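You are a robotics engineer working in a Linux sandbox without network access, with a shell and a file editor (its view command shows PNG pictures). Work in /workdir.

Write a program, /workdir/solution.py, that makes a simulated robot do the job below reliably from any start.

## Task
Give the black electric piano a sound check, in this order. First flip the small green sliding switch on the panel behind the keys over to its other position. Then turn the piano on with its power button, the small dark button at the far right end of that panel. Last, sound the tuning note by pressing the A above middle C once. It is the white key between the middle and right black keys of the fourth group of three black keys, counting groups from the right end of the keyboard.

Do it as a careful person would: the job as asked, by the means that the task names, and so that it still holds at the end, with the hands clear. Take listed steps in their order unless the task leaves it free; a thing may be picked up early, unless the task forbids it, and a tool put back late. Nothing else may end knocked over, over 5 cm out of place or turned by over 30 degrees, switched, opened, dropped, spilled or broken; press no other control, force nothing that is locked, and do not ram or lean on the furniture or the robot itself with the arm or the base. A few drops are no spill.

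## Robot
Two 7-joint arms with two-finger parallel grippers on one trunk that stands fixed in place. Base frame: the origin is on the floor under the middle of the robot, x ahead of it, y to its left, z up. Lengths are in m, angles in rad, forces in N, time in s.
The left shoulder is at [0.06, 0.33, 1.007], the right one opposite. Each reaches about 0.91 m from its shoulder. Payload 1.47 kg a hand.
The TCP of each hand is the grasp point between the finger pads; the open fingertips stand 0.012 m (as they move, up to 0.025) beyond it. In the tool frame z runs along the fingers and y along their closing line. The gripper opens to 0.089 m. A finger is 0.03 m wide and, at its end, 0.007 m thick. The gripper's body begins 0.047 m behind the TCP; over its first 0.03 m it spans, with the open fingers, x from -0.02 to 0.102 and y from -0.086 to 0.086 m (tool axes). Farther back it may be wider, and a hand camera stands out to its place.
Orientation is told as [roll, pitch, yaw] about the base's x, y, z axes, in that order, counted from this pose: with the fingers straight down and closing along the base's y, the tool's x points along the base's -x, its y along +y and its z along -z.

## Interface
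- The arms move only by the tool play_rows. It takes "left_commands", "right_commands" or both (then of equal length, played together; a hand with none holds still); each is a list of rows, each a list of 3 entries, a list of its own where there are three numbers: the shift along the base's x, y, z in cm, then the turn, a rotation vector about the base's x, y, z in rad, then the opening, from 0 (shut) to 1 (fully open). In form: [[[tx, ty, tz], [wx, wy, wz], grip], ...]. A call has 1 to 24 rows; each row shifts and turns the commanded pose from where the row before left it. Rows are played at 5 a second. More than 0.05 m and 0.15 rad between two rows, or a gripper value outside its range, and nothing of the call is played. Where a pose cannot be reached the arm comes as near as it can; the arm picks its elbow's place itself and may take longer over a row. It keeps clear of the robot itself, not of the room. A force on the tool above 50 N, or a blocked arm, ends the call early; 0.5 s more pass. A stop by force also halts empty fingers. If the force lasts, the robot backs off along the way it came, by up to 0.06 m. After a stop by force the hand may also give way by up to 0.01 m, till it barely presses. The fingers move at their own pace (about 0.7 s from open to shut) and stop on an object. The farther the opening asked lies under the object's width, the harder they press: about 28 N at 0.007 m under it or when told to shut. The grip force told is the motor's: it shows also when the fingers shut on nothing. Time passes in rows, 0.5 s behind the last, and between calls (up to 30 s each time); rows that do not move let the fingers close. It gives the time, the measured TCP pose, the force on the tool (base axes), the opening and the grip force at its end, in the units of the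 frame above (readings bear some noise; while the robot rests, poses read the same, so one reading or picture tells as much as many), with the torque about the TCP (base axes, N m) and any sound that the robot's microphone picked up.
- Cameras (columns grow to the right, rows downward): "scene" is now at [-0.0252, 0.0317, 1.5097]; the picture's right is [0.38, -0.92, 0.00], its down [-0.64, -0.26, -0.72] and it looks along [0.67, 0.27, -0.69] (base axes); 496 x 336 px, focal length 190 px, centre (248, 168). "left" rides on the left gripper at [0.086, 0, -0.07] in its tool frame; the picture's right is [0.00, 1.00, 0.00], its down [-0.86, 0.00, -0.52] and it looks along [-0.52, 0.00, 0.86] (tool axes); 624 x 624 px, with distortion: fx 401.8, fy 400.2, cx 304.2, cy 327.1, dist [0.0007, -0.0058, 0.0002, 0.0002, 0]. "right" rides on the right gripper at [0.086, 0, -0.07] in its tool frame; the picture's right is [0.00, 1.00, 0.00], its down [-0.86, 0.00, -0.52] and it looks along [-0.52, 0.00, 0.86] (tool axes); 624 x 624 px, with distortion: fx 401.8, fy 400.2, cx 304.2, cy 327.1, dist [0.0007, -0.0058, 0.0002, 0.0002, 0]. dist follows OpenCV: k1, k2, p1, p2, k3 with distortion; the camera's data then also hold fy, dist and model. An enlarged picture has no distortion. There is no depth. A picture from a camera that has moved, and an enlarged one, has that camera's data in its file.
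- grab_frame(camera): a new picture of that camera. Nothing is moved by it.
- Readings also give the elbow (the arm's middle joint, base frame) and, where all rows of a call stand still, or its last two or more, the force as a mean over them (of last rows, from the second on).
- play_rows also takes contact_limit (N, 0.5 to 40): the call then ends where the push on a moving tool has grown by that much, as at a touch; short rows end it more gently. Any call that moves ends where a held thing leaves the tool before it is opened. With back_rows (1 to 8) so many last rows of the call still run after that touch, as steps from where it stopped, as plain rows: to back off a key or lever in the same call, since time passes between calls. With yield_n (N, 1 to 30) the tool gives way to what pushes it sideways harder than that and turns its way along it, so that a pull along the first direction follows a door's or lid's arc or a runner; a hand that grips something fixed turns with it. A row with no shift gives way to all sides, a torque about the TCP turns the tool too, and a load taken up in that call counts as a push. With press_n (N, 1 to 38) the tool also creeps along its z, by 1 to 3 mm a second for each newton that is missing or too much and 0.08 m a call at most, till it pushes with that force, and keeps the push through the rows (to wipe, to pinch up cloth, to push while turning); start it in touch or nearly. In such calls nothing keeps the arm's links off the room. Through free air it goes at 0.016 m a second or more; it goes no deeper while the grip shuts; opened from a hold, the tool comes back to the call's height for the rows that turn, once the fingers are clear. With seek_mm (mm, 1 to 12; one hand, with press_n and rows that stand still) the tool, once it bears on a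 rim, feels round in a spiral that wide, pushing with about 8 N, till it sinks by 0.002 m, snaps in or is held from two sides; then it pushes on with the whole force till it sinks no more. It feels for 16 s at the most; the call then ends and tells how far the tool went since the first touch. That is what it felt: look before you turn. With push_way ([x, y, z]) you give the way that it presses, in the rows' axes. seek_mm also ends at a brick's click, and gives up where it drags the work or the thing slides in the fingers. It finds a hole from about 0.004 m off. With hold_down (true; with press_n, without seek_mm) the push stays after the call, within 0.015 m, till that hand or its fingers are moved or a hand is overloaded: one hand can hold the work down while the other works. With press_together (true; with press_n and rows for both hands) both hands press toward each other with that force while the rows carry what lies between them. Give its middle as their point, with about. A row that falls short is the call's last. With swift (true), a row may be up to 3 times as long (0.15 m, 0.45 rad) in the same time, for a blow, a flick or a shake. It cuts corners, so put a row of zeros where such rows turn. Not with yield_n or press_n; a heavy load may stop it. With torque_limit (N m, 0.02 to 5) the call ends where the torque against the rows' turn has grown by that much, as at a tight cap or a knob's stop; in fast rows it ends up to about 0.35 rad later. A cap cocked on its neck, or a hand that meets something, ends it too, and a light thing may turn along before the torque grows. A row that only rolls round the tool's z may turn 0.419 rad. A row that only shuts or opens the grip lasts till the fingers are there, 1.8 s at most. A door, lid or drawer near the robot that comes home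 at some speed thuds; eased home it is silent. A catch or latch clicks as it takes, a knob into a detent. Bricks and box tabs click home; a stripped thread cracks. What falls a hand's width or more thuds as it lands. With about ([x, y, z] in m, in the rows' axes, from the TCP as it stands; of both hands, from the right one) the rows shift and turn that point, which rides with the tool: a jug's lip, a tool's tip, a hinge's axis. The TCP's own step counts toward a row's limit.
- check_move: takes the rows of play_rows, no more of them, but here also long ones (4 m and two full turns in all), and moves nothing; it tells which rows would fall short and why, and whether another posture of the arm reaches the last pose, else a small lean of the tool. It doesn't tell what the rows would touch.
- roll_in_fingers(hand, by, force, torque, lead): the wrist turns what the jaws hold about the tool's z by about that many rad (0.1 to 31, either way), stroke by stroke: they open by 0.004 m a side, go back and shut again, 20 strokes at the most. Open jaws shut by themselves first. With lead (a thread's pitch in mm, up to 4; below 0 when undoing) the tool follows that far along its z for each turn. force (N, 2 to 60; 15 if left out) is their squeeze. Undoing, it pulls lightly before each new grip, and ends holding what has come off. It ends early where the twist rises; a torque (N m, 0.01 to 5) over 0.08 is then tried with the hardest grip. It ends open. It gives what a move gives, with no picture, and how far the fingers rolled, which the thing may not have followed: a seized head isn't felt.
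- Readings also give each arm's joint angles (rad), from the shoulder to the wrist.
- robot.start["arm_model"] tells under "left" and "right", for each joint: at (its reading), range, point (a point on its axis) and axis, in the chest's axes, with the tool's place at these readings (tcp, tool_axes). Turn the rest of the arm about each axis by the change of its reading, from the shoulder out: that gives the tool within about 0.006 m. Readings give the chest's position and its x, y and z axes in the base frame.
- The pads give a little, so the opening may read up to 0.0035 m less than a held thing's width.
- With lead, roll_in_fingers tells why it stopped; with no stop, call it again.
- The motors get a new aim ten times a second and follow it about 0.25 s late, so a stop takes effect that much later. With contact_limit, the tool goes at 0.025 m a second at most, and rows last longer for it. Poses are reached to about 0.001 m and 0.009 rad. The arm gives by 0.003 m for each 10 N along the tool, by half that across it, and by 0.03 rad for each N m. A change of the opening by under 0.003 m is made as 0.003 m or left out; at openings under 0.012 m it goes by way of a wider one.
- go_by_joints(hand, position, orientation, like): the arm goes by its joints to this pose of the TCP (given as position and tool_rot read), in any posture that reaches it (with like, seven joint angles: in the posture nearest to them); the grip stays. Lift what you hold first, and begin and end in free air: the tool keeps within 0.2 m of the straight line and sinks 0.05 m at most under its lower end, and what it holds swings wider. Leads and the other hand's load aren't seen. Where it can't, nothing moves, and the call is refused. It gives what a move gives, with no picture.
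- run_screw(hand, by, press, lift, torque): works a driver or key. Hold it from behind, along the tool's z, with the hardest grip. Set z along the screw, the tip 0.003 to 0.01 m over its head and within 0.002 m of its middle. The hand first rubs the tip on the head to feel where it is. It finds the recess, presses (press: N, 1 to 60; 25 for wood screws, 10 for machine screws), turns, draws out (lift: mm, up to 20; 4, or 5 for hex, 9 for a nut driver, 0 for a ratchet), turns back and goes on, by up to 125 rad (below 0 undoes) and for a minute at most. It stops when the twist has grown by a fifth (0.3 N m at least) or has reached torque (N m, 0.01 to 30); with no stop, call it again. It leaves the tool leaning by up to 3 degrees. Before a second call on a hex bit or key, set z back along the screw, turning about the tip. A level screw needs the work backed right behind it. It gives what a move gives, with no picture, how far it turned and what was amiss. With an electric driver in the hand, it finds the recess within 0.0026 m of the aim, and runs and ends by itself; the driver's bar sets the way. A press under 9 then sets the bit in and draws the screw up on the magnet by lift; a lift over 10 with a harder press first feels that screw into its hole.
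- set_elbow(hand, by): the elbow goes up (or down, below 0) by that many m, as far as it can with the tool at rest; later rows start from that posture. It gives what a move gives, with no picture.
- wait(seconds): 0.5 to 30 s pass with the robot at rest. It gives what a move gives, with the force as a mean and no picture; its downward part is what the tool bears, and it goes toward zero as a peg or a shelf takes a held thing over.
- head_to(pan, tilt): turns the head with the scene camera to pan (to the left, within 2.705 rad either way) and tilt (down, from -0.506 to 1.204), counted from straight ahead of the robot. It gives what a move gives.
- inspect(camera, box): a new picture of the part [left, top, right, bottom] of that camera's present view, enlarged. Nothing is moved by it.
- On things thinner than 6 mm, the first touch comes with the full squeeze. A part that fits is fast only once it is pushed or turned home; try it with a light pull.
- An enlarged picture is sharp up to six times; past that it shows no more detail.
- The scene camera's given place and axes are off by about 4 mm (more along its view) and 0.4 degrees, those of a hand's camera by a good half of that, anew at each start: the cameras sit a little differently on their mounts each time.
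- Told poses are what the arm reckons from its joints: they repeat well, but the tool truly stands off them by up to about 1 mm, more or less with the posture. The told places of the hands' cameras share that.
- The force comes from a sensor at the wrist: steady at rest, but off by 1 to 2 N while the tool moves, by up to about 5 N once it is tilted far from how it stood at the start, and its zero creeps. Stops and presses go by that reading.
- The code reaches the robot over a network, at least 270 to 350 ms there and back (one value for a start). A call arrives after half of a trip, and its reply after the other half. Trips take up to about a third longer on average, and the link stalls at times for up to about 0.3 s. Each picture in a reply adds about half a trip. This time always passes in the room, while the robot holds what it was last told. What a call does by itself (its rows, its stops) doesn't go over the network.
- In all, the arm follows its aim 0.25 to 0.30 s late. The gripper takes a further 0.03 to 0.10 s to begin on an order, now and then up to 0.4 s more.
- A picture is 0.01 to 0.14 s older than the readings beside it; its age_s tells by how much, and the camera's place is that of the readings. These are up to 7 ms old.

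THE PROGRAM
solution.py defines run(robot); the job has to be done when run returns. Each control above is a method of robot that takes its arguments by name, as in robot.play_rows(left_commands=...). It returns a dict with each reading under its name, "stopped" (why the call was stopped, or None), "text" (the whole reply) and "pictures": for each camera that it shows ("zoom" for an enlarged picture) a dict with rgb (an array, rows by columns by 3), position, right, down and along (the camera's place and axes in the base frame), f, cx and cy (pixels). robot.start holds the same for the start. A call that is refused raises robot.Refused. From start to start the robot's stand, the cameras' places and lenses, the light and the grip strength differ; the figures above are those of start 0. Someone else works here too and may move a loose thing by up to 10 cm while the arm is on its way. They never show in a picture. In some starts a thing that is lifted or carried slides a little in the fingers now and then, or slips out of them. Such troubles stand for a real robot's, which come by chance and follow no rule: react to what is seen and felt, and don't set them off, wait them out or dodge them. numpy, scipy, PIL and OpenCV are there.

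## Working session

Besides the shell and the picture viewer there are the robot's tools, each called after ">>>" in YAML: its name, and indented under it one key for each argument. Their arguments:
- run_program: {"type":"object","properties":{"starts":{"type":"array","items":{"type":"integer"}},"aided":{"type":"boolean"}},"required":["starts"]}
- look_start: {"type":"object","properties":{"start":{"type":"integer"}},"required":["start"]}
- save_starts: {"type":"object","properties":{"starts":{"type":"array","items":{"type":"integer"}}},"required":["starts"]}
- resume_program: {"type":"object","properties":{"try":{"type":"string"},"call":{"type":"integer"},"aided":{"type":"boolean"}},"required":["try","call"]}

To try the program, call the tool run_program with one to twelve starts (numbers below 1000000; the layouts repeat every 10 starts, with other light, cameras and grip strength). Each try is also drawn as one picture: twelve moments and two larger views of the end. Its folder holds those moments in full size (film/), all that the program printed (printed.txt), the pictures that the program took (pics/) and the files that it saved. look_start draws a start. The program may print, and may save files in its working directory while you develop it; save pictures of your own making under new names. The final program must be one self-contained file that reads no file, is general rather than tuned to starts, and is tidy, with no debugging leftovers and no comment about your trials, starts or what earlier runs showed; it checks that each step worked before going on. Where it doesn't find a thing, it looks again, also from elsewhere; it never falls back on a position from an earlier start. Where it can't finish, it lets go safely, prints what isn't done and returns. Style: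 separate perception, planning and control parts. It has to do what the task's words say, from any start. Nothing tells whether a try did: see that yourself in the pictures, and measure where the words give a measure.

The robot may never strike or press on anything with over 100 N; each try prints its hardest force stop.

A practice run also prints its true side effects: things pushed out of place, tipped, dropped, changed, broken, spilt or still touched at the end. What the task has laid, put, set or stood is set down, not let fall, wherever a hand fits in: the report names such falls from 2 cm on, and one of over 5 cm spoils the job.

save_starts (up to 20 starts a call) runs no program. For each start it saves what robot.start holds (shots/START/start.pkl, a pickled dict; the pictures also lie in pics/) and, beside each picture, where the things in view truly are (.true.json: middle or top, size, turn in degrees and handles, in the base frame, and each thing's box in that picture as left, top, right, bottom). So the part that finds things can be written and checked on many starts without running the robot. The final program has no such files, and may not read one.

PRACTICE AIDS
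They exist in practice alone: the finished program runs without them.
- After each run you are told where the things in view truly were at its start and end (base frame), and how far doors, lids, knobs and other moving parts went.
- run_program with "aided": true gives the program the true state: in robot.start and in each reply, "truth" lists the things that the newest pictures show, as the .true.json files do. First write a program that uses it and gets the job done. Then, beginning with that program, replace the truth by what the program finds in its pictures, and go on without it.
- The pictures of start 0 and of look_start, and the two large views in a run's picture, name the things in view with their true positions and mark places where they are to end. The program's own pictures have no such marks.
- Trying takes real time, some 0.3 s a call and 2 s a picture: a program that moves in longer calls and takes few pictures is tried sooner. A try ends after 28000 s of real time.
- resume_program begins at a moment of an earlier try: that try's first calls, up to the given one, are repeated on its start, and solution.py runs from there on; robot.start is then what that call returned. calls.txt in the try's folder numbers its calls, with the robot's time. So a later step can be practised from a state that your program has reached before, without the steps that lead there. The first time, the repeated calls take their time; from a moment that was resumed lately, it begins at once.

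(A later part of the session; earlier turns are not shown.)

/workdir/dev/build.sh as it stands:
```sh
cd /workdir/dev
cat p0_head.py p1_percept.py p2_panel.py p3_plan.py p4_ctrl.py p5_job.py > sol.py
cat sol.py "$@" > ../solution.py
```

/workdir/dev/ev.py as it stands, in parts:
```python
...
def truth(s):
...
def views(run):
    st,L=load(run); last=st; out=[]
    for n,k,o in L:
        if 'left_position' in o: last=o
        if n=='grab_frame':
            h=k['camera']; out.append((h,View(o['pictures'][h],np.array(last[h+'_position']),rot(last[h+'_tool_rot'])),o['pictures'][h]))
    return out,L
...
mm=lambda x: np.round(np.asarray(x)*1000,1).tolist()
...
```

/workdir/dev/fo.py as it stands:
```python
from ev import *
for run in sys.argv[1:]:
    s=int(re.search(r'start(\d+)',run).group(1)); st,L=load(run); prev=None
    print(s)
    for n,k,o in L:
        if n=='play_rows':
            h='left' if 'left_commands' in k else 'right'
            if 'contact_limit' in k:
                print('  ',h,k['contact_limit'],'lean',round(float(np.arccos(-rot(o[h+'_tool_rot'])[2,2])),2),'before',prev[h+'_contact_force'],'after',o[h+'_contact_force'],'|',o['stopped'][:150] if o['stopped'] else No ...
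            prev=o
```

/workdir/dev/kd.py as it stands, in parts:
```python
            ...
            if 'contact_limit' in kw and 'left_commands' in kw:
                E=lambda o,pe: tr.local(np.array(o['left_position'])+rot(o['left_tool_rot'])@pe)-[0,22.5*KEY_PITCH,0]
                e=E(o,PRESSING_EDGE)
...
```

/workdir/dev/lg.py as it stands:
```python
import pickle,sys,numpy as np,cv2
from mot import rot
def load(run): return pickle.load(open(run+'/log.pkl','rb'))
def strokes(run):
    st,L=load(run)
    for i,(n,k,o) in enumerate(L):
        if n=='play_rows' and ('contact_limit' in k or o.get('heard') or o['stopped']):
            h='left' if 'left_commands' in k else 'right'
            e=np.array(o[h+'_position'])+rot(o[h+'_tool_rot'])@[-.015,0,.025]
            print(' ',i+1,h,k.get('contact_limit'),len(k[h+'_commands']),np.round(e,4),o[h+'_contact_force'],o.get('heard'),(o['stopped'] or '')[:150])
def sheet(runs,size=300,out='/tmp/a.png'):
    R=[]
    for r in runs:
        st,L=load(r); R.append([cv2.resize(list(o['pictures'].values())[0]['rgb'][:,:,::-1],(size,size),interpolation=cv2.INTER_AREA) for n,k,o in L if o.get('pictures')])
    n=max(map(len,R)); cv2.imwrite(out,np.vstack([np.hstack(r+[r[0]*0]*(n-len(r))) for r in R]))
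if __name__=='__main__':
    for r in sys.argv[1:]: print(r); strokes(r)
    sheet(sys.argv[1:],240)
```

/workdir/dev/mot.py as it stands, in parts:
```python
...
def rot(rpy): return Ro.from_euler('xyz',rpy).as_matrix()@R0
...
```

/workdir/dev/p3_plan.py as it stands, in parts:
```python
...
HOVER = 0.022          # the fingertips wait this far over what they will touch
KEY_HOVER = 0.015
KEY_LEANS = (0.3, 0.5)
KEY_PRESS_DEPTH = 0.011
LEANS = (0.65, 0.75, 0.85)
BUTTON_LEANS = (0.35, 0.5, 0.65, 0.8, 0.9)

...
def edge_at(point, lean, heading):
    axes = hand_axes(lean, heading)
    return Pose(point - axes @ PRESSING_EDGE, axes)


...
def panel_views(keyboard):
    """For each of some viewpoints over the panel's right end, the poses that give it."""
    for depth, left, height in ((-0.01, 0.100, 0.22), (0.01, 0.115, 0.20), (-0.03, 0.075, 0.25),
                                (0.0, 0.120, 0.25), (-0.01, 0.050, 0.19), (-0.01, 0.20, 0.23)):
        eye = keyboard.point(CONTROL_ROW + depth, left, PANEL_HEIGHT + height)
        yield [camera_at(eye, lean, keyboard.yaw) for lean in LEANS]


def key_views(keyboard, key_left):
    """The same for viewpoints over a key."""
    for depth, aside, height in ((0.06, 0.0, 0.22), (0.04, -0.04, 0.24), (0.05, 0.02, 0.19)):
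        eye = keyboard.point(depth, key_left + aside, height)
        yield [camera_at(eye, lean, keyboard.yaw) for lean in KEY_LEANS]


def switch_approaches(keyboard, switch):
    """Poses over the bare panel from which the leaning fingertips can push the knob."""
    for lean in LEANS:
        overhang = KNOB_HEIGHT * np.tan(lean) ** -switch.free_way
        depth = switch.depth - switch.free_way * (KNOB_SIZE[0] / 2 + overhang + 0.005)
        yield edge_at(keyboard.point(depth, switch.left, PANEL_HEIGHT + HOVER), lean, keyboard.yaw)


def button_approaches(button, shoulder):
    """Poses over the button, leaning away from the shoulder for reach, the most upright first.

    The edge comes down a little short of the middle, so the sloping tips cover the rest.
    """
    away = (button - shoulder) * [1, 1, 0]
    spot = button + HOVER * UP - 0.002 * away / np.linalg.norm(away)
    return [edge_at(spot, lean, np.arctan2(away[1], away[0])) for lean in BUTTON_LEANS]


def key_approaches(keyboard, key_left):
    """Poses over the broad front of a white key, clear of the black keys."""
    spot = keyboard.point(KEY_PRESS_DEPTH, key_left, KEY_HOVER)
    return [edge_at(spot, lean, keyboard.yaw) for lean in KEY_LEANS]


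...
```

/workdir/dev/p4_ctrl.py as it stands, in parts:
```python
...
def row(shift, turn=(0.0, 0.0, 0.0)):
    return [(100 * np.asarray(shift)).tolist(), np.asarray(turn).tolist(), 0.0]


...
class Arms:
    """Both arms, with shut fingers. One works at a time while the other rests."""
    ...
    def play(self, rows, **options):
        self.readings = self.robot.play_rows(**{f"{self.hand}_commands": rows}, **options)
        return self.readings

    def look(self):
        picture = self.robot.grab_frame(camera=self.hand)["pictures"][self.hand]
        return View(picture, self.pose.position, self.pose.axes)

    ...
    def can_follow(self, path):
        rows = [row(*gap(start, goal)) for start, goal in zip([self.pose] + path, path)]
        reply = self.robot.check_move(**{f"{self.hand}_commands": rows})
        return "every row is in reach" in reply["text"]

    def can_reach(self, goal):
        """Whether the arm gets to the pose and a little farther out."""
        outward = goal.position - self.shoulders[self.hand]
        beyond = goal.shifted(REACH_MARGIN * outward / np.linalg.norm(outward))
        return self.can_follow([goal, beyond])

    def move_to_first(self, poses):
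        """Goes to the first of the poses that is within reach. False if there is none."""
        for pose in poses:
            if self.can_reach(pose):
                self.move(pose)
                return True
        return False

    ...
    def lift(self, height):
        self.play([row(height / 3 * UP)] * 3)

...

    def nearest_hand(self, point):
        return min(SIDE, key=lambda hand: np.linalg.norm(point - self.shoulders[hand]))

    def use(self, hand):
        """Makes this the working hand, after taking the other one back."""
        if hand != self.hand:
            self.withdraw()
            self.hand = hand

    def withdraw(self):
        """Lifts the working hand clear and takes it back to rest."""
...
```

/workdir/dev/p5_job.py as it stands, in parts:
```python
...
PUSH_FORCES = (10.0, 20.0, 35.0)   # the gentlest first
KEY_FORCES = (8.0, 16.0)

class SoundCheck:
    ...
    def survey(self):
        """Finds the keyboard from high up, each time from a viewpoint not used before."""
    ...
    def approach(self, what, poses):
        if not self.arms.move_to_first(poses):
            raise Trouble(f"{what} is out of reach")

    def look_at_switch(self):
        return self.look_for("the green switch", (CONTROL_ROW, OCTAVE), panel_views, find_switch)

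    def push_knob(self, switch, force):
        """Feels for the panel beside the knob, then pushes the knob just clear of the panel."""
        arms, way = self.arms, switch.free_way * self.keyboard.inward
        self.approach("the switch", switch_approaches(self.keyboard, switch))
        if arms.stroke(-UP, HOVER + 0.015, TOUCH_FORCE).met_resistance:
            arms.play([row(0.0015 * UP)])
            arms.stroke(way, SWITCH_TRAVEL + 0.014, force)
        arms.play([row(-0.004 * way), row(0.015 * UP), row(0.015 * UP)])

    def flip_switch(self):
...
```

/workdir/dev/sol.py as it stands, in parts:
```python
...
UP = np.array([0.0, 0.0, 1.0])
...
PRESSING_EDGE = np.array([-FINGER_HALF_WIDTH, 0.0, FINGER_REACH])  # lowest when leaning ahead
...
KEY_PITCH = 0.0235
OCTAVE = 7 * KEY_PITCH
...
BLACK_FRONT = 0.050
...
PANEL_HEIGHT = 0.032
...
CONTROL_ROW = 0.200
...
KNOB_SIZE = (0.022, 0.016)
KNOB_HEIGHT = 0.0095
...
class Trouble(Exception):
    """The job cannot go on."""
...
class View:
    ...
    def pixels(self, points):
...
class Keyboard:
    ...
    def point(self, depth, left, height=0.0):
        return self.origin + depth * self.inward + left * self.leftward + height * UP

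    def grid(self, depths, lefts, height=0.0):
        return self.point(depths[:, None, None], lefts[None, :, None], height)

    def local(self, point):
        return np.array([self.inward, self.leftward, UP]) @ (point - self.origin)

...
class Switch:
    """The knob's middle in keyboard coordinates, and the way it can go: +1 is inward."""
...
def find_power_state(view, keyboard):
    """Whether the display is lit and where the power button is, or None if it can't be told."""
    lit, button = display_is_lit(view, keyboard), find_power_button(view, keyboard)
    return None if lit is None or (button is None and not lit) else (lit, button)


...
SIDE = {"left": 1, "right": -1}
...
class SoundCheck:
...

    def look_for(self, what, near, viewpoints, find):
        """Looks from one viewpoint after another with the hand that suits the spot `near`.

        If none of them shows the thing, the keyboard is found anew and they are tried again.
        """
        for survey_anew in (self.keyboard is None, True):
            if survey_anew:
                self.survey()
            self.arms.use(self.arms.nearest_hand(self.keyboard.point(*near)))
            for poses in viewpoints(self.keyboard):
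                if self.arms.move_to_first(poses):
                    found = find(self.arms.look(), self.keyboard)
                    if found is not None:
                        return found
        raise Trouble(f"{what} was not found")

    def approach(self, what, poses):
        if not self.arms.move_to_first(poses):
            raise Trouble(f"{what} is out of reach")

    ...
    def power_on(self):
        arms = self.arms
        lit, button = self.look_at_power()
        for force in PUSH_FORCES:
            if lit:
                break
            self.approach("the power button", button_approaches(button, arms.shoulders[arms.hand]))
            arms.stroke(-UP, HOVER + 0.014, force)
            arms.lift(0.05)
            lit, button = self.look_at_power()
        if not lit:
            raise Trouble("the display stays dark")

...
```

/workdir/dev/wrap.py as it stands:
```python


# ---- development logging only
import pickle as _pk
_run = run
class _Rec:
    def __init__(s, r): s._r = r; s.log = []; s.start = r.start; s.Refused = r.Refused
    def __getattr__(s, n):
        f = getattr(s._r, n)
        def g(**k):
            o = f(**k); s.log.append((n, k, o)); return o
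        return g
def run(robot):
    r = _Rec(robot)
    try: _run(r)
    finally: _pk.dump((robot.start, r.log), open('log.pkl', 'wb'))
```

```bash
cd /workdir/dev; python - <<'EOF'
from ev import *
tiles=[]
for run in ('009_start49','009_start43'):
    s=int(run[-2:]); tr=truth(s); V,L=views('../runs/'+run)
    v=V[-1][1]; im=v.rgb.astype(np.uint8).copy()
    for d,col in ((0,(255,0,0)),(BLACK_FRONT,(0,255,0))):
        p=v.pixels(tr.grid(np.array([d]),np.linspace(.4,.65,40))[0])
        for q in p: cv2.circle(im,tuple(int(round(x)) for x in q),1,col,-1)
    p=v.pixels(tr.point(.025,22.5*KEY_PITCH)[None])[0]; cv2.circle(im,tuple(int(round(x)) for x in p),3,(255,0,255),-1)
    tiles.append(im)
cv2.imwrite('hv.png',np.hstack(tiles)[...,::-1])
EOF
```

```text
(no output)
```

View /workdir/dev/hv.png

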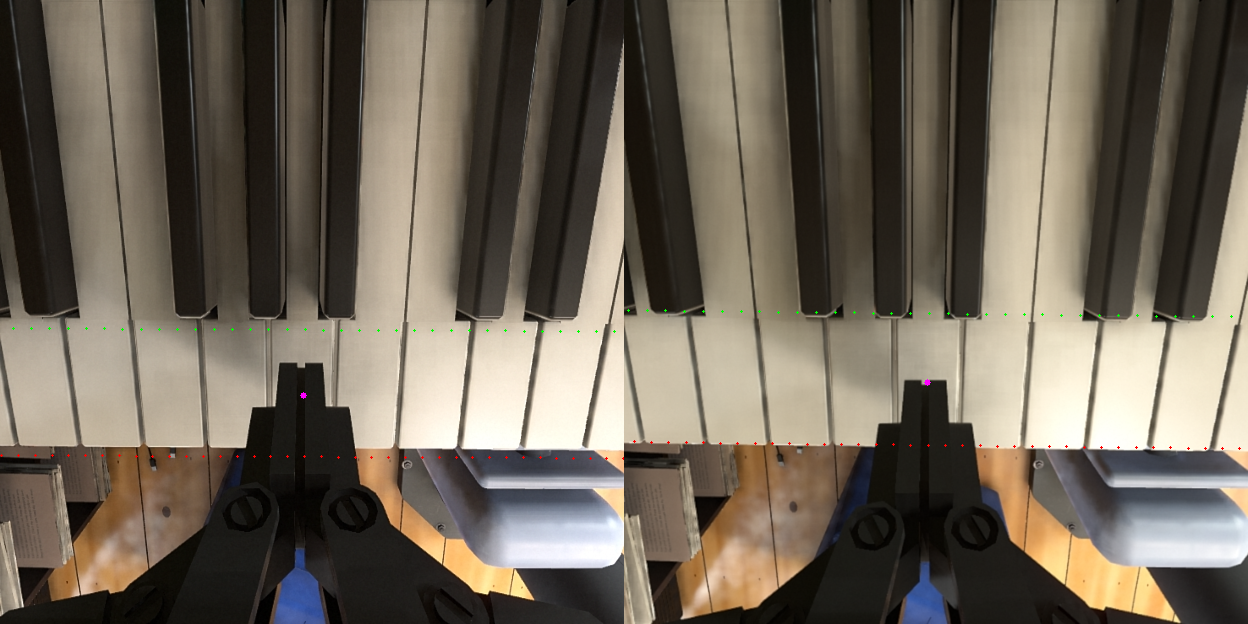

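```bash
cd /workdir/dev; sed -i 's/^KEY_HOVER = 0.015/KEY_HOVER = 0.017/; s/^KEY_PRESS_DEPTH = 0.011/KEY_PRESS_DEPTH = 0.009/' p3_plan.py
sed -i 's/^KEY_FORCES = (8.0, 16.0)/KEY_FORCES = (10.0, 20.0)/' p5_job.py
cat > x_hard.py <<'EOF'


# ---- experiment: hardest pushes and reach margins
PUSH_FORCES = (35.0,)
KEY_FORCES = (20.0,)
_flip = SoundCheck.flip_switch
def _reach(self):
    self.survey()
    a = self.arms
    sw = self.look_at_switch()
    base = self.keyboard
    mid = base.point(sw.depth, sw.left)
    for x, y in ((0.83, 0.0), (0.86, 0.0), (0.89, 0.0), (0.83, 0.15), (0.86, 0.15), (0.83, 0.30), (0.62, 0.0), (0.62, 0.30), (0.72, -0.10)):
        k = replace(base, origin=base.origin + [x - mid[0], y - mid[1], 0])
        out = []
        def first(hand, poses):
            a.hand, keep = hand, a.hand
            r = next((i for i, p in enumerate(poses) if a.can_reach(p)), None)
            a.hand = keep
            return r
        h = a.nearest_hand(k.point(CONTROL_ROW, OCTAVE)); hb = a.nearest_hand(k.point(CONTROL_ROW, 0.0))
        btn = k.point(.191, .008, .036)
        print(x, y, h, 'view', first(h, [p for ps in panel_views(k) for p in ps]), 'switch', first(h, list(switch_approaches(k, sw))),
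              hb, 'view', first(hb, [p for ps in panel_views(k) for p in ps]), 'button', first(hb, button_approaches(btn, a.shoulders[hb])),
              'keyview', first('left', [p for ps in key_views(k, .529) for p in ps]), 'key', first('left', key_approaches(k, .529)))
    _flip(self)
SoundCheck.flip_switch = _reach
EOF
sh build.sh x_hard.py wrap.py
```

```text
(no output)
```

>>> run_program:
  starts: [44]
  aided: true

```text
start 44: the program ran to its end; ended at 154 s after 254 calls; force stops 0; side effects: none; picture: runs/010_start44/film.png
truly, at the start (base frame, m): piano mode switch middle [0.794, 0.027, 0.867], slid to 0.0 (shut 0.0, open 0.012); piano power button middle [0.778, -0.123, 0.864], slid to -0.0 (shut 0.0, open 0.002); piano a four key middle [0.689, 0.407, 0.82], turned to -0.0 degrees (shut 0.0, open 2.0)
truly, at the end (base frame, m): piano a four key middle [0.689, 0.407, 0.82], turned to -0.0 degrees (shut 0.0, open 2.0)
truly, parts that move: piano mode switch slides from 0 (shut) to 12 (open) mm: 0 at the start, 0 to 11.8 on the way, 11.7 at the end; piano power button slides from 0 (shut) to 2 (open) mm: -0 at the start, -0 to 2 on the way, -0 at the end; piano a four key turns from 0 (shut) to 2 (open) degrees: -0 at the start, -0 to 1.7 on the way, -0 at the end; piano volume dial turns from 0 (shut) to 180 (open) degrees: 90 at the start, 90 to 90 on the way, 90 at the end; piano d sharp seven key turns from 0 (shut) to 2 (open) degrees: -0 at the start, -0 to -0 on the way, -0 at the end; piano record button slides from 0 (shut) to 2 (open) mm: -0 at the start, -0 to -0 on the way, -0 at the end; piano f sharp seven key turns from 0 (shut) to 2 (open) degrees: -0 at the start, -0 to -0 on the way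, -0 at the end; piano c sharp seven key turns from 0 (shut) to 2 (open) degrees: -0 at the start, -0 to -0 on the way, -0 at the end
0.83 0.0 left view 15 switch 0 right view None button 1 keyview 0 key 0
0.86 0.0 left view 16 switch 1 right view None button 1 keyview 0 key 0
0.89 0.0 left view None switch None right view None button 2 keyview 0 key 0
0.83 0.15 left view 0 switch 0 right view None button None keyview 0 key 0
0.86 0.15 left view 0 switch 0 right view None button None keyview 0 key 0
0.83 0.3 left view 0 switch 0 left view 0 button 1 keyview 0 key 0
0.62 0.0 left view 0 switch 0 right view 3 button 0 keyview 0 key 0
0.62 0.3 left view 0 switch 0 left view 0 button 0 keyview 0 key 0
0.72 -0.1 right view 0 switch 0 right view 0 button 0 keyview 0 key 0
The sound check is done.
```

```bash
cd /workdir/dev; python ev.py ../runs/010*; python fo.py ../runs/010*; python - <<'EOF'
from ev import *
st,L=load('../runs/010_start44'); tr=truth(44)
import collections
c=collections.Counter()
for n,k,o in L:
    if n=='check_move' and 'every row' not in o['text']:
        c[('left' if 'left_commands' in k else 'right', re.sub(r'[-\d.]+','#',o['text'])[:260])]+=1
for k,v in c.most_common(8): print(v,k)
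on=False
for n,k,o in L:
    if n=='play_rows' and 'left_commands' in k:
        e=tr.local(np.array(o['left_position'])+rot(o['left_tool_rot'])@PRESSING_EDGE)-[.195,.158,.032]
        if np.linalg.norm(e)<.08: print(k.get('contact_limit'),len(k['left_commands']),mm(e),o['left_contact_force'],(o['stopped'] or '')[:30],o.get('heard'))
EOF
```

```text
44 spppppkh sw4[-30.2, -0.3, -0.4]  | sw35[30.0, -0.5, 0.2] NOSTOP click | btnR35[-1.1, -3.4, -2.7] click | key20[-0.3, 0.6, -9.5] click
44
   left 4.0 lean 0.65 before [0.2, 0.3, 0.4] after [-0.2, 0.0, 0.7] | stopped in row 13 (left hand): the force on the tool changed by as much as was asked; the commanded pose now lies on the row's line, as far along as t None
   left 35.0 lean 0.65 before [-0.2, 0.0, 0.1] after [-0.3, 0.1, 0.1] | None click
   right 35.0 lean 0.36 before [0.3, 0.4, 0.1] after [-1.3, -0.6, 3.8] | stopped in row 19 (right hand): the force on the tool changed by as much as was asked; the commanded pose now lies on the row's line, as far along as  click
   left 20.0 lean 0.3 before [0.1, 0.1, 0.3] after [-2.2, -0.3, 4.4] | stopped in row 17 (left hand): the force on the tool changed by as much as was asked; the commanded pose now lies on the row's line, as far along as t click
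76 ('right', 'right hand would fall short: row #, # (row #: the arm would meet the other arm; short by # m and # rad; no clear posture reaches the last pose from here)')
36 ('left', 'left hand would fall short: row #, # (row #: the arm is stretched; short by # m and # rad; no clear posture reaches the last pose from here)')
22 ('right', 'right hand would fall short: row #, # (row #: the arm would meet the other arm; short by # m and # rad; no clear posture reaches the last pose from here; it does with the tool turned by [#, #, #] rad about the base axes)')
13 ('left', 'left hand would fall short: row # (row #: the arm is stretched; short by # m and # rad; no clear posture reaches the last pose from here)')
5 ('left', 'left hand would fall short: row # (row #: the arm is stretched; short by # m and # rad; no clear posture reaches the last pose from here; it does with the tool turned by [#, #, #] rad about the base axes)')
4 ('right', 'right hand would fall short: row # (row #: the arm would meet the other arm; short by # m and # rad; no clear posture reaches the last pose from here; it does with the tool turned by [#, #, #] rad about the base axes)')
2 ('right', 'right hand would fall short: row #, # (row #: the arm is stretched; short by # m and # rad; no clear posture reaches the last pose from here)')
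1 ('right', 'right hand would fall short: row # (row #: the arm is stretched; short by # m and # rad; no clear posture reaches the last pose from here; it does with the tool turned by [#, #, #] rad about the base axes)')
None 3 [-30.5, 0.1, 20.2] [0.2, 0.3, 0.4]  None
4.0 21 [-30.2, -0.3, -0.4] [-0.2, 0.0, 0.7] stopped in row 13 (left hand): None
None 1 [-30.3, -0.3, 0.3] [-0.2, 0.0, 0.1]  None
35.0 24 [30.0, -0.5, 0.2] [-0.3, 0.1, 0.1]  click
None 3 [26.1, 0.6, 31.3] [-0.1, 0.2, 0.1]  None
```

```bash
cd /workdir/dev; python - <<'EOF'
s=open('p3_plan.py').read()
old=s[s.index('def switch_approaches'):s.index('def button_approaches')]
new='''def switch_approaches(keyboard, switch, firm):
    """Poses over the bare panel from which the leaning fingertips can push the knob.

    A firm push inward gets more lean, or the fingertips' sloping ends would ride over the knob.
    """
    for lean in FIRM_LEANS if firm and switch.free_way > 0 else LEANS:
        overhang = KNOB_HEIGHT * np.tan(lean) ** -switch.free_way
        depth = switch.depth - switch.free_way * (KNOB_SIZE[0] / 2 + overhang + 0.005)
        yield edge_at(keyboard.point(depth, switch.left, PANEL_HEIGHT + HOVER), lean, keyboard.yaw)


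'''
s=s.replace(old,new).replace('BUTTON_LEANS = (','FIRM_LEANS = (0.95, 0.85, 0.75, 0.65)\nBUTTON_LEANS = (',1)
open('p3_plan.py','w').write(s)
s=open('p5_job.py').read()
s=s.replace('''        self.approach("the switch", switch_approaches(self.keyboard, switch))
''','''        firm = force > PUSH_FORCES[0]
        self.approach("the switch", switch_approaches(self.keyboard, switch, firm))
''').replace('''        arms.play([row(-0.004 * way), row(0.015 * UP), row(0.015 * UP)])
''','''        arms.lift(0.03)
''')
open('p5_job.py','w').write(s)
EOF
cat > x_hard.py <<'EOF'


# ---- experiment: hardest pushes and reach margins
_push = SoundCheck.push_knob
SoundCheck.push_knob = lambda self, switch, force: _push(self, switch, 35.0)
_flip = SoundCheck.flip_switch
def _reach(self):
    self.survey()
    a = self.arms
    sw = Switch(.189, .158, 1)
    base = self.keyboard
    mid = base.point(sw.depth, sw.left)
    if mid[0] > .78:
      a.withdraw()
      for x, y in ((0.81, 0.0), (0.83, 0.0), (0.86, 0.0), (0.83, 0.08), (0.83, 0.15), (0.86, 0.15), (0.62, 0.0)):
        k = replace(base, origin=base.origin + [x - mid[0], y - mid[1], 0])
        def first(hand, poses):
            a.hand, keep = hand, a.hand
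            r = next((i for i, p in enumerate(poses) if a.can_reach(p)), None)
            a.hand = keep
            return r
        h = a.nearest_hand(k.point(CONTROL_ROW, OCTAVE)); hb = a.nearest_hand(k.point(CONTROL_ROW, 0.0))
        btn = k.point(.191, .008, .036)
        print(x, y, h, 'view', first(h, [p for ps in panel_views(k) for p in ps]), 'switch', first(h, list(switch_approaches(k, sw, False))),
              hb, 'view', first(hb, [p for ps in panel_views(k) for p in ps]), 'button', first(hb, button_approaches(btn, a.shoulders[hb])))
    _flip(self)
SoundCheck.flip_switch = _reach
SoundCheck.power_on = SoundCheck.sound_tuning_note = lambda self: None
EOF
sh build.sh x_hard.py wrap.py
```

```text
(no output)
```

>>> run_program:
  starts: [44,46,41,45]
  aided: true

```text
start 44: the program ran to its end; ended at 84 s after 137 calls; force stops 0; side effects: none; picture: runs/011_start44/film.png
truly, at the start (base frame, m): piano mode switch middle [0.794, 0.027, 0.867], slid to 0.0 (shut 0.0, open 0.012); piano power button middle [0.778, -0.123, 0.864], slid to -0.0 (shut 0.0, open 0.002); piano a four key middle [0.689, 0.407, 0.82], turned to -0.0 degrees (shut 0.0, open 2.0)
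truly, at the end (base frame, m): piano mode switch middle [0.806, 0.026, 0.867], slid to 0.012 (shut 0.0, open 0.012); piano power button middle [0.778, -0.123, 0.864], slid to -0.0 (shut 0.0, open 0.002); piano a four key middle [0.689, 0.407, 0.82], turned to -0.0 degrees (shut 0.0, open 2.0)
truly, parts that move: piano mode switch slides from 0 (shut) to 12 (open) mm: 0 at the start, 0 to 12 on the way, 12 at the end; piano power button slides from 0 (shut) to 2 (open) mm: -0 at the start, -0 to -0 on the way, -0 at the end; piano a four key turns from 0 (shut) to 2 (open) degrees: -0 at the start, -0 to -0 on the way, -0 at the end; piano volume dial turns from 0 (shut) to 180 (open) degrees: 90 at the start, 90 to 90 on the way, 90 at the end; piano d sharp seven key turns from 0 (shut) to 2 (open) degrees: -0 at the start, -0 to -0 on the way, -0 at the end; piano record button slides from 0 (shut) to 2 (open) mm: -0 at the start, -0 to -0 on the way, -0 at the end; piano f sharp seven key turns from 0 (shut) to 2 (open) degrees: -0 at the start, -0 to -0 on the way, -0 at the end; piano c sharp seven key turns from 0 (shut) to 2 (open) degrees: -0 at the start, -0 to -0 on the way, -0 at the end
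0.81 0.0 left view 1 switch 0 right view 0 button 0
0.83 0.0 left view 15 switch 0 right view 0 button 1
0.86 0.0 left view 17 switch 1 right view 1 button 2
0.83 0.08 left view 0 switch 0 right view 6 button 1
0.83 0.15 left view 0 switch 0 right view None button 2
0.86 0.15 left view 0 switch 0 right view None button 3
0.62 0.0 left view 0 switch 0 right view 0 button 0
The sound check is done.

start 46: the program ran to its end; ended at 45 s after 24 calls; force stops 0; side effects: none; picture: runs/011_start46/film.png
truly, at the start (base frame, m): piano mode switch middle [0.684, 0.162, 0.867], slid to 0.0 (shut 0.0, open 0.012); piano power button middle [0.691, 0.012, 0.864], slid to -0.0 (shut 0.0, open 0.002); piano a four key middle [0.522, 0.522, 0.82], turned to -0.0 degrees (shut 0.0, open 2.0)
truly, at the end (base frame, m): piano mode switch middle [0.696, 0.162, 0.867], slid to 0.012 (shut 0.0, open 0.012); piano power button middle [0.691, 0.012, 0.864], slid to -0.0 (shut 0.0, open 0.002); piano a four key middle [0.522, 0.522, 0.82], turned to -0.0 degrees (shut 0.0, open 2.0); piano a five key middle [0.534, 0.358, 0.82], turned to -0.0 degrees (shut 0.0, open 2.0); piano g five key middle [0.533, 0.381, 0.82], turned to -0.0 degrees (shut 0.0, open 2.0); piano b five key middle [0.544, 0.333, 0.82], turned to -0.0 degrees (shut 0.0, open 2.0); piano f five key middle [0.539, 0.407, 0.82], turned to -0.0 degrees (shut 0.0, open 2.0); piano c six key middle [0.546, 0.313, 0.82], turned to -0.0 degrees (shut 0.0, open 2.0); piano d six key middle [0.54, 0.287, 0.82], turned to -0.0 degrees (shut 0.0, open 2.0); piano e five key middle [0.537, 0.427, 0.82], turned to -0.0 degrees (shut 0.0, open 2.0); piano d five key middle [0.527, 0.451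, 0.82], turned to -0.0 degrees (shut 0.0, open 2.0); piano g sharp five key middle [0.573, 0.372, 0.827], turned to -0.0 degrees (shut 0.0, open 2.0); piano a sharp five key middle [0.575, 0.349, 0.827], turned to -0.0 degrees (shut 0.0, open 2.0); piano f sharp five key middle [0.571, 0.396, 0.827], turned to -0.0 degrees (shut 0.0, open 2.0); piano e six key middle [0.55, 0.263, 0.82], turned to -0.0 degrees (shut 0.0, open 2.0); piano c sharp six key middle [0.578, 0.302, 0.827], turned to -0.0 degrees (shut 0.0, open 2.0)
truly, parts that move: piano mode switch slides from 0 (shut) to 12 (open) mm: 0 at the start, 0 to 12 on the way, 12 at the end; piano power button slides from 0 (shut) to 2 (open) mm: -0 at the start, -0 to -0 on the way, -0 at the end; piano a four key turns from 0 (shut) to 2 (open) degrees: -0 at the start, -0 to -0 on the way, -0 at the end; piano a five key turns from 0 (shut) to 2 (open) degrees: -0 at the start, -0 to -0 on the way, -0 at the end; piano g five key turns from 0 (shut) to 2 (open) degrees: -0 at the start, -0 to -0 on the way, -0 at the end; piano b five key turns from 0 (shut) to 2 (open) degrees: -0 at the start, -0 to -0 on the way, -0 at the end; piano f five key turns from 0 (shut) to 2 (open) degrees: -0 at the start, -0 to -0 on the way, -0 at the end; piano c six key turns from 0 (shut) to 2 (open) degrees: -0 at the start, -0 to -0 on the way, -0 at the end
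The sound check is done.

start 41: the program ran to its end; ended at 89 s after 139 calls; force stops 0; side effects: none; picture: runs/011_start41/film.png
truly, at the start (base frame, m): piano mode switch middle [0.792, 0.085, 0.867], slid to 0.0 (shut 0.0, open 0.012); piano power button middle [0.783, -0.065, 0.864], slid to -0.0 (shut 0.0, open 0.002); piano a four key middle [0.67, 0.46, 0.82], turned to -0.0 degrees (shut 0.0, open 2.0); piano a seven key middle [0.653, -0.033, 0.82], turned to -0.0 degrees (shut 0.0, open 2.0); piano b seven key middle [0.66, -0.058, 0.82], turned to -0.0 degrees (shut 0.0, open 2.0); piano a five key middle [0.665, 0.296, 0.82], turned to -0.0 degrees (shut 0.0, open 2.0)
truly, at the end (base frame, m): piano mode switch middle [0.804, 0.084, 0.867], slid to 0.012 (shut 0.0, open 0.012); piano power button middle [0.783, -0.065, 0.864], slid to -0.0 (shut 0.0, open 0.002); piano a four key middle [0.67, 0.46, 0.82], turned to -0.0 degrees (shut 0.0, open 2.0)
truly, parts that move: piano mode switch slides from 0 (shut) to 12 (open) mm: 0 at the start, 0 to 12 on the way, 12 at the end; piano power button slides from 0 (shut) to 2 (open) mm: -0 at the start, -0 to -0 on the way, -0 at the end; piano a four key turns from 0 (shut) to 2 (open) degrees: -0 at the start, -0 to -0 on the way, -0 at the end; piano a seven key turns from 0 (shut) to 2 (open) degrees: -0 at the start, -0 to -0 on the way, -0 at the end; piano b seven key turns from 0 (shut) to 2 (open) degrees: -0 at the start, -0 to -0 on the way, -0 at the end; piano a five key turns from 0 (shut) to 2 (open) degrees: -0 at the start, -0 to -0 on the way, -0 at the end; piano volume dial turns from 0 (shut) to 180 (open) degrees: 90 at the start, 90 to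 90 on the way, 90 at the end; piano d sharp seven key turns from 0 (shut) to 2 (open) degrees: -0 at the start, -0 to -0 on the way, -0 at the end
0.81 0.0 left view 2 switch 0 right view 0 button 0
0.83 0.0 left view 15 switch 0 right view 0 button 1
0.86 0.0 left view 17 switch 1 right view 1 button 2
0.83 0.08 left view 0 switch 0 right view 6 button 2
0.83 0.15 left view 0 switch 0 right view None button 2
0.86 0.15 left view 0 switch 0 right view None button 3
0.62 0.0 left view 0 switch 0 right view 0 button 0
The sound check is done.

start 45: the program ran to its end; ended at 45 s after 24 calls; force stops 0; side effects: none; picture: runs/011_start45/film.png
truly, at the start (base frame, m): piano mode switch middle [0.726, 0.084, 0.867], slid to 0.0 (shut 0.0, open 0.012); piano power button middle [0.718, -0.066, 0.864], slid to -0.0 (shut 0.0, open 0.002); piano a four key middle [0.601, 0.458, 0.82], turned to -0.0 degrees (shut 0.0, open 2.0); piano a seven key middle [0.588, -0.035, 0.82], turned to -0.0 degrees (shut 0.0, open 2.0); piano b seven key middle [0.596, -0.061, 0.82], turned to -0.0 degrees (shut 0.0, open 2.0); piano c eight key middle [0.6, -0.082, 0.82], turned to -0.0 degrees (shut 0.0, open 2.0); piano g seven key middle [0.589, -0.012, 0.82], turned to -0.0 degrees (shut 0.0, open 2.0); piano a sharp seven key middle [0.627, -0.048, 0.827], turned to -0.0 degrees (shut 0.0, open 2.0); piano f seven key middle [0.598, 0.013, 0.82], turned to -0.0 degrees (shut 0.0, open 2.0); piano g sharp seven key middle [0.628, -0.024, 0.827], turned to -0.0 degrees (shut 0.0, open 2.0); piano e seven key middle [0.598, 0.033, 0.82], turned to -0.0 degrees (shut 0.0, open 2.0); piano f sharp seven key middle [0.629, -0.001, 0.827], turned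 to -0.0 degrees (shut 0.0, open 2.0); piano d seven key middle [0.591, 0.059, 0.82], turned to -0.0 degrees (shut 0.0, open 2.0); piano d sharp seven key middle [0.63, 0.046, 0.827], turned to -0.0 degrees (shut 0.0, open 2.0); piano c seven key middle [0.599, 0.084, 0.82], turned to -0.0 degrees (shut 0.0, open 2.0); piano c sharp seven key middle [0.63, 0.07, 0.827], turned to -0.0 degrees (shut 0.0, open 2.0)
truly, at the end (base frame, m): piano mode switch middle [0.738, 0.083, 0.867], slid to 0.012 (shut 0.0, open 0.012); piano power button middle [0.718, -0.066, 0.864], slid to -0.0 (shut 0.0, open 0.002); piano a four key middle [0.601, 0.458, 0.82], turned to -0.0 degrees (shut 0.0, open 2.0); piano g five key middle [0.597, 0.317, 0.82], turned to -0.0 degrees (shut 0.0, open 2.0); piano d five key middle [0.599, 0.388, 0.82], turned to -0.0 degrees (shut 0.0, open 2.0); piano a five key middle [0.596, 0.294, 0.82], turned to -0.0 degrees (shut 0.0, open 2.0); piano f five key middle [0.606, 0.342, 0.82], turned to -0.0 degrees (shut 0.0, open 2.0); piano e five key middle [0.606, 0.362, 0.82], turned to -0.0 degrees (shut 0.0, open 2.0); piano c five key middle [0.608, 0.413, 0.82], turned to -0.0 degrees (shut 0.0, open 2.0); piano b five key middle [0.604, 0.268, 0.82], turned to -0.0 degrees (shut 0.0, open 2.0); piano b four key middle [0.608, 0.433, 0.82], turned to -0.0 degrees (shut 0.0, open 2.0); piano c six key middle [0.603, 0.248, 0.82], turned to -0.0 degrees (shut 0.0, open 2.0); piano f sharp five key middle [0.637, 0.328, 0.827], turned to -0.0 degrees (shut 0.0, open 2.0); piano d six key middle [0.595, 0.223, 0.82], turned to -0.0 degrees (shut 0.0, open 2.0); piano d sharp five key middle [0.638, 0.375, 0.827], turned to -0.0 degrees (shut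 0.0, open 2.0); piano g sharp five key middle [0.636, 0.305, 0.827], turned to -0.0 degrees (shut 0.0, open 2.0)
truly, parts that move: piano mode switch slides from 0 (shut) to 12 (open) mm: 0 at the start, 0 to 12 on the way, 12 at the end; piano power button slides from 0 (shut) to 2 (open) mm: -0 at the start, -0 to -0 on the way, -0 at the end; piano a four key turns from 0 (shut) to 2 (open) degrees: -0 at the start, -0 to -0 on the way, -0 at the end; piano a seven key turns from 0 (shut) to 2 (open) degrees: -0 at the start, -0 to -0 on the way, -0 at the end; piano b seven key turns from 0 (shut) to 2 (open) degrees: -0 at the start, -0 to -0 on the way, -0 at the end; piano c eight key turns from 0 (shut) to 2 (open) degrees: -0 at the start, -0 to -0 on the way, -0 at the end; piano g seven key turns from 0 (shut) to 2 (open) degrees: -0 at the start, -0 to -0 on the way, -0 at the end; piano a sharp seven key turns from 0 (shut) to 2 (open) degrees: -0 at the start, -0 to -0 on the way, -0 at the end
The sound check is done.
```

```bash
cd /workdir/dev; python ev.py ../runs/011*; python fo.py ../runs/011* | cut -c1-130; python - <<'EOF'
from ev import *
st,L=load('../runs/011_start44')
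import collections
c=collections.Counter()
for n,k,o in L:
    if n=='check_move' and 'every row' not in o['text']:
        c[('left' if 'left_commands' in k else 'right', re.sub(r'[-\d.]+','#',o['text'])[:100])]+=1
for k,v in c.most_common(8): print(v,k)
EOF
```

```text
41 spp sw4[-22.7, -0.6, -0.3]  | sw35[-3.8, -1.3, 1.0] click
44 spp sw4[-23.7, -0.3, -0.6]  | sw35[-3.6, -1.5, 1.2] click
45 spp sw4[-21.5, -2.0, -0.2]  | sw35[-3.2, -0.7, 1.8] click
46 spp sw4[-21.2, -0.8, -1.6]  | sw35[-2.5, -1.1, 1.3] click
41
   left 4.0 lean 0.95 before [0.0, 0.4, -0.6] after [0.3, -0.1, 0.8] | stopped in row 12 (left hand): the force on the tool change
   left 35.0 lean 0.94 before [-0.1, -0.1, 0.1] after [-4.2, 1.6, 2.5] | stopped in row 14 (left hand): the force on the tool chan
44
   left 4.0 lean 0.95 before [-0.4, 0.3, -0.1] after [-0.4, 0.1, 0.5] | stopped in row 13 (left hand): the force on the tool chang
   left 35.0 lean 0.94 before [-0.5, 0.2, 0.1] after [-5.5, 2.3, 3.5] | stopped in row 15 (left hand): the force on the tool chang
45
   left 4.0 lean 0.96 before [0.4, 0.2, -0.8] after [0.4, 0.2, 0.3] | stopped in row 15 (left hand): the force on the tool changed
   left 35.0 lean 0.95 before [0.5, -0.2, -0.2] after [-4.6, 1.7, 1.9] | stopped in row 15 (left hand): the force on the tool chan
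46
   left 4.0 lean 0.95 before [1.4, -0.5, 0.8] after [1.4, 0.1, 1.0] | stopped in row 16 (left hand): the force on the tool changed
   left 35.0 lean 0.94 before [1.2, 0.2, 0.5] after [-3.4, 0.9, 3.6] | stopped in row 15 (left hand): the force on the tool change
39 ('right', 'right hand would fall short: row #, # (row #: the arm is stretched; short by # m and # rad; no clear')
20 ('left', 'left hand would fall short: row #, # (row #: the arm is stretched; short by # m and # rad; no clear ')
14 ('left', 'left hand would fall short: row # (row #: the arm is stretched; short by # m and # rad; no clear pos')
13 ('right', 'right hand would fall short: row # (row #: the arm is stretched; short by # m and # rad; no clear po')
```

```bash
cd /workdir/dev; python - <<'EOF'
s=open('p4_ctrl.py').read()
old=s[s.index('    def nearest_hand'):s.index('    def use(')]
new='''    def nearest_first(self, point):
        return sorted(SIDE, key=lambda hand: np.linalg.norm(point - self.shoulders[hand]))

'''
s=s.replace(old,new)
open('p4_ctrl.py','w').write(s)

s=open('p5_job.py').read()
old=s[s.index('    def look_for'):s.index('    def approach')]
new='''    def look_for(self, what, near, viewpoints, find):
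        """Looks from one viewpoint after another, first with the hand nearest to the spot `near`.

        If none of them shows the thing, the keyboard is found anew and they are tried again.
        """
        for survey_anew in (self.keyboard is None, True):
            if survey_anew:
                self.survey()
            for hand in self.arms.nearest_first(self.keyboard.point(*near)):
                self.arms.use(hand)
                for poses in viewpoints(self.keyboard):
                    if self.arms.move_to_first(poses):
                        found = find(self.arms.look(), self.keyboard)
                        if found is not None:
                            return found
        raise Trouble(f"{what} was not found")

'''
s=s.replace(old,new)
old='''        firm = force > PUSH_FORCES[0]
'''
new='''        firm = force > PUSH_FORCES[0]
        arms.use(arms.nearest_first(self.keyboard.point(switch.depth, switch.left))[0])
'''
assert old in s; s=s.replace(old,new)
old='''            self.approach("the power button",'''
new='''            arms.use(arms.nearest_first(button)[0])
            self.approach("the power button",'''
assert old in s; s=s.replace(old,new)
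open('p5_job.py','w').write(s)
EOF
cat > x_alt.py <<'EOF'


# ---- experiment: the nearest hand cannot reach any view of the panel
_first = Arms.move_to_first
_pv = panel_views
class _Views(list): pass
def panel_views(k):
    for ps in _pv(k): yield _Views(ps)
_blocked = {}
def _mtf(self, poses):
    if isinstance(poses, _Views) and self.hand == _blocked['hand']: return False
    return _first(self, poses)
Arms.move_to_first = _mtf
_look = SoundCheck.look_for
def _lf(self, what, near, viewpoints, find):
    if self.keyboard is None: self.survey()
    _blocked['hand'] = self.arms.nearest_first(self.keyboard.point(*near))[0]
    return _look(self, what, near, viewpoints, find)
SoundCheck.look_for = _lf
EOF
sh build.sh x_alt.py wrap.py; awk 'length>100{print FILENAME":"FNR": "length}' sol.py; grep -n nearest_hand sol.py
```

```text
(no output)
```

>>> run_program:
  starts: [41,49]
  aided: true

```text
start 41: the program ran to its end; ended at 117 s after 54 calls; force stops 0; side effects: none; picture: runs/012_start41/film.png
truly, at the start (base frame, m): piano mode switch middle [0.792, 0.085, 0.867], slid to 0.0 (shut 0.0, open 0.012); piano power button middle [0.783, -0.065, 0.864], slid to -0.0 (shut 0.0, open 0.002); piano a four key middle [0.67, 0.46, 0.82], turned to -0.0 degrees (shut 0.0, open 2.0); piano a seven key middle [0.653, -0.033, 0.82], turned to -0.0 degrees (shut 0.0, open 2.0); piano b seven key middle [0.66, -0.058, 0.82], turned to -0.0 degrees (shut 0.0, open 2.0); piano a five key middle [0.665, 0.296, 0.82], turned to -0.0 degrees (shut 0.0, open 2.0)
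truly, at the end (base frame, m): piano a four key middle [0.67, 0.46, 0.82], turned to -0.0 degrees (shut 0.0, open 2.0)
truly, parts that move: piano mode switch slides from 0 (shut) to 12 (open) mm: 0 at the start, 0 to 12 on the way, 12 at the end; piano power button slides from 0 (shut) to 2 (open) mm: -0 at the start, -0 to 1.7 on the way, -0 at the end; piano a four key turns from 0 (shut) to 2 (open) degrees: -0 at the start, -0 to 1.7 on the way, -0 at the end; piano a seven key turns from 0 (shut) to 2 (open) degrees: -0 at the start, -0 to -0 on the way, -0 at the end; piano b seven key turns from 0 (shut) to 2 (open) degrees: -0 at the start, -0 to -0 on the way, -0 at the end; piano a five key turns from 0 (shut) to 2 (open) degrees: -0 at the start, -0 to -0 on the way, -0 at the end; piano volume dial turns from 0 (shut) to 180 (open) degrees: 90 at the start, 90 to 90 on the way, 90 at the end; piano d sharp seven key turns from 0 (shut) to 2 (open) degrees: -0 at the start, -0 to -0 on the way, -0 at the end
The sound check is done.

start 49: the program ran to its end; ended at 116 s after 54 calls; force stops 0; side effects: none; picture: runs/012_start49/film.png
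truly, at the start (base frame, m): piano mode switch middle [0.711, 0.064, 0.867], slid to 0.0 (shut 0.0, open 0.012); piano power button middle [0.696, -0.086, 0.864], slid to -0.0 (shut 0.0, open 0.002); piano a four key middle [0.605, 0.444, 0.82], turned to -0.0 degrees (shut 0.0, open 2.0); piano a seven key middle [0.568, -0.048, 0.82], turned to -0.0 degrees (shut 0.0, open 2.0); piano b seven key middle [0.574, -0.074, 0.82], turned to -0.0 degrees (shut 0.0, open 2.0); piano c eight key middle [0.578, -0.096, 0.82], turned to -0.0 degrees (shut 0.0, open 2.0); piano g seven key middle [0.57, -0.025, 0.82], turned to -0.0 degrees (shut 0.0, open 2.0); piano a sharp seven key middle [0.607, -0.063, 0.827], turned to -0.0 degrees (shut 0.0, open 2.0); piano f seven key middle [0.58, 0.0, 0.82], turned to -0.0 degrees (shut 0.0, open 2.0); piano g sharp seven key middle [0.608, -0.04, 0.827], turned to -0.0 degrees (shut 0.0, open 2.0); piano e seven key middle [0.581, 0.02, 0.82], turned to -0.0 degrees (shut 0.0, open 2.0); piano f sharp seven key middle [0.61, -0.016, 0.827], turned to -0.0 degrees (shut 0.0, open 2.0); piano d seven key middle [0.575, 0.045, 0.82], turned to -0.0 degrees (shut 0.0, open 2.0); piano d sharp seven key middle [0.614, 0.031, 0.827], turned to -0.0 degrees (shut 0.0, open 2.0); piano c seven key middle [0.585, 0.07, 0.82], turned to -0.0 degrees (shut 0.0, open 2.0); piano a five key middle [0.593, 0.28, 0.82], turned to -0.0 degrees (shut 0.0, open 2.0)
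truly, at the end (base frame, m): piano a four key middle [0.605, 0.444, 0.82], turned to -0.0 degrees (shut 0.0, open 2.0); piano g five key middle [0.594, 0.303, 0.82], turned to -0.0 degrees (shut 0.0, open 2.0); piano d five key middle [0.6, 0.374, 0.82], turned to -0.0 degrees (shut 0.0, open 2.0); piano a five key middle [0.593, 0.28, 0.82], turned to -0.0 degrees (shut 0.0, open 2.0); piano f five key middle [0.604, 0.328, 0.82], turned to -0.0 degrees (shut 0.0, open 2.0); piano e five key middle [0.606, 0.348, 0.82], turned to -0.0 degrees (shut 0.0, open 2.0); piano c five key middle [0.609, 0.398, 0.82], turned to -0.0 degrees (shut 0.0, open 2.0); piano b five key middle [0.599, 0.254, 0.82], turned to -0.0 degrees (shut 0.0, open 2.0); piano b four key middle [0.611, 0.418, 0.82], turned to -0.0 degrees (shut 0.0, open 2.0); piano c six key middle [0.597, 0.234, 0.82], turned to -0.0 degrees (shut 0.0, open 2.0); piano f sharp five key middle [0.635, 0.312, 0.827], turned to -0.0 degrees (shut 0.0, open 2.0); piano d sharp five key middle [0.638, 0.359, 0.827], turned to -0.0 degrees (shut 0.0, open 2.0); piano d six key middle [0.587, 0.209, 0.82], turned to -0.0 degrees (shut 0.0, open 2.0); piano g sharp five key middle [0.633, 0.289, 0.827], turned to -0.0 degrees (shut 0.0, open 2.0); piano c sharp five key middle [0.64, 0.382, 0.827], turned to -0.0 degrees (shut 0.0, open 2.0); piano g four key middle [0.606, 0.467, 0.82], turned to -0.0 degrees (shut 0.0, open 2.0)
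truly, parts that move: piano mode switch slides from 0 (shut) to 12 (open) mm: 0 at the start, 0 to 12 on the way, 12 at the end; piano power button slides from 0 (shut) to 2 (open) mm: -0 at the start, -0 to 1.7 on the way, -0 at the end; piano a four key turns from 0 (shut) to 2 (open) degrees: -0 at the start, -0 to 1.9 on the way, -0 at the end; piano a seven key turns from 0 (shut) to 2 (open) degrees: -0 at the start, -0 to -0 on the way, -0 at the end; piano b seven key turns from 0 (shut) to 2 (open) degrees: -0 at the start, -0 to -0 on the way, -0 at the end; piano c eight key turns from 0 (shut) to 2 (open) degrees: -0 at the start, -0 to -0 on the way, -0 at the end; piano g seven key turns from 0 (shut) to 2 (open) degrees: -0 at the start, -0 to -0 on the way, -0 at the end; piano a sharp seven key turns from 0 (shut) to 2 (open) degrees: -0 at the start, -0 to -0 on the way, -0 at the end
The sound check is done.
```

```bash
cd /workdir/dev; cat > x_fail.py <<'EOF'


# ---- experiment: the switch is never found
_fs = find_switch
_seen = []
def find_switch(view, keyboard):
    s, p = _fs(view, keyboard), find_power_state(view, keyboard)
    _seen.append(('-' if s is None else str(s.free_way)) + ('-' if p is None else 'L' if p[0] else 'd'))
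    return None
_r0 = run
def run(robot):
    _r0(robot); print(' '.join(_seen))
EOF
sh build.sh x_fail.py wrap.py
```

```text
(no output)
```

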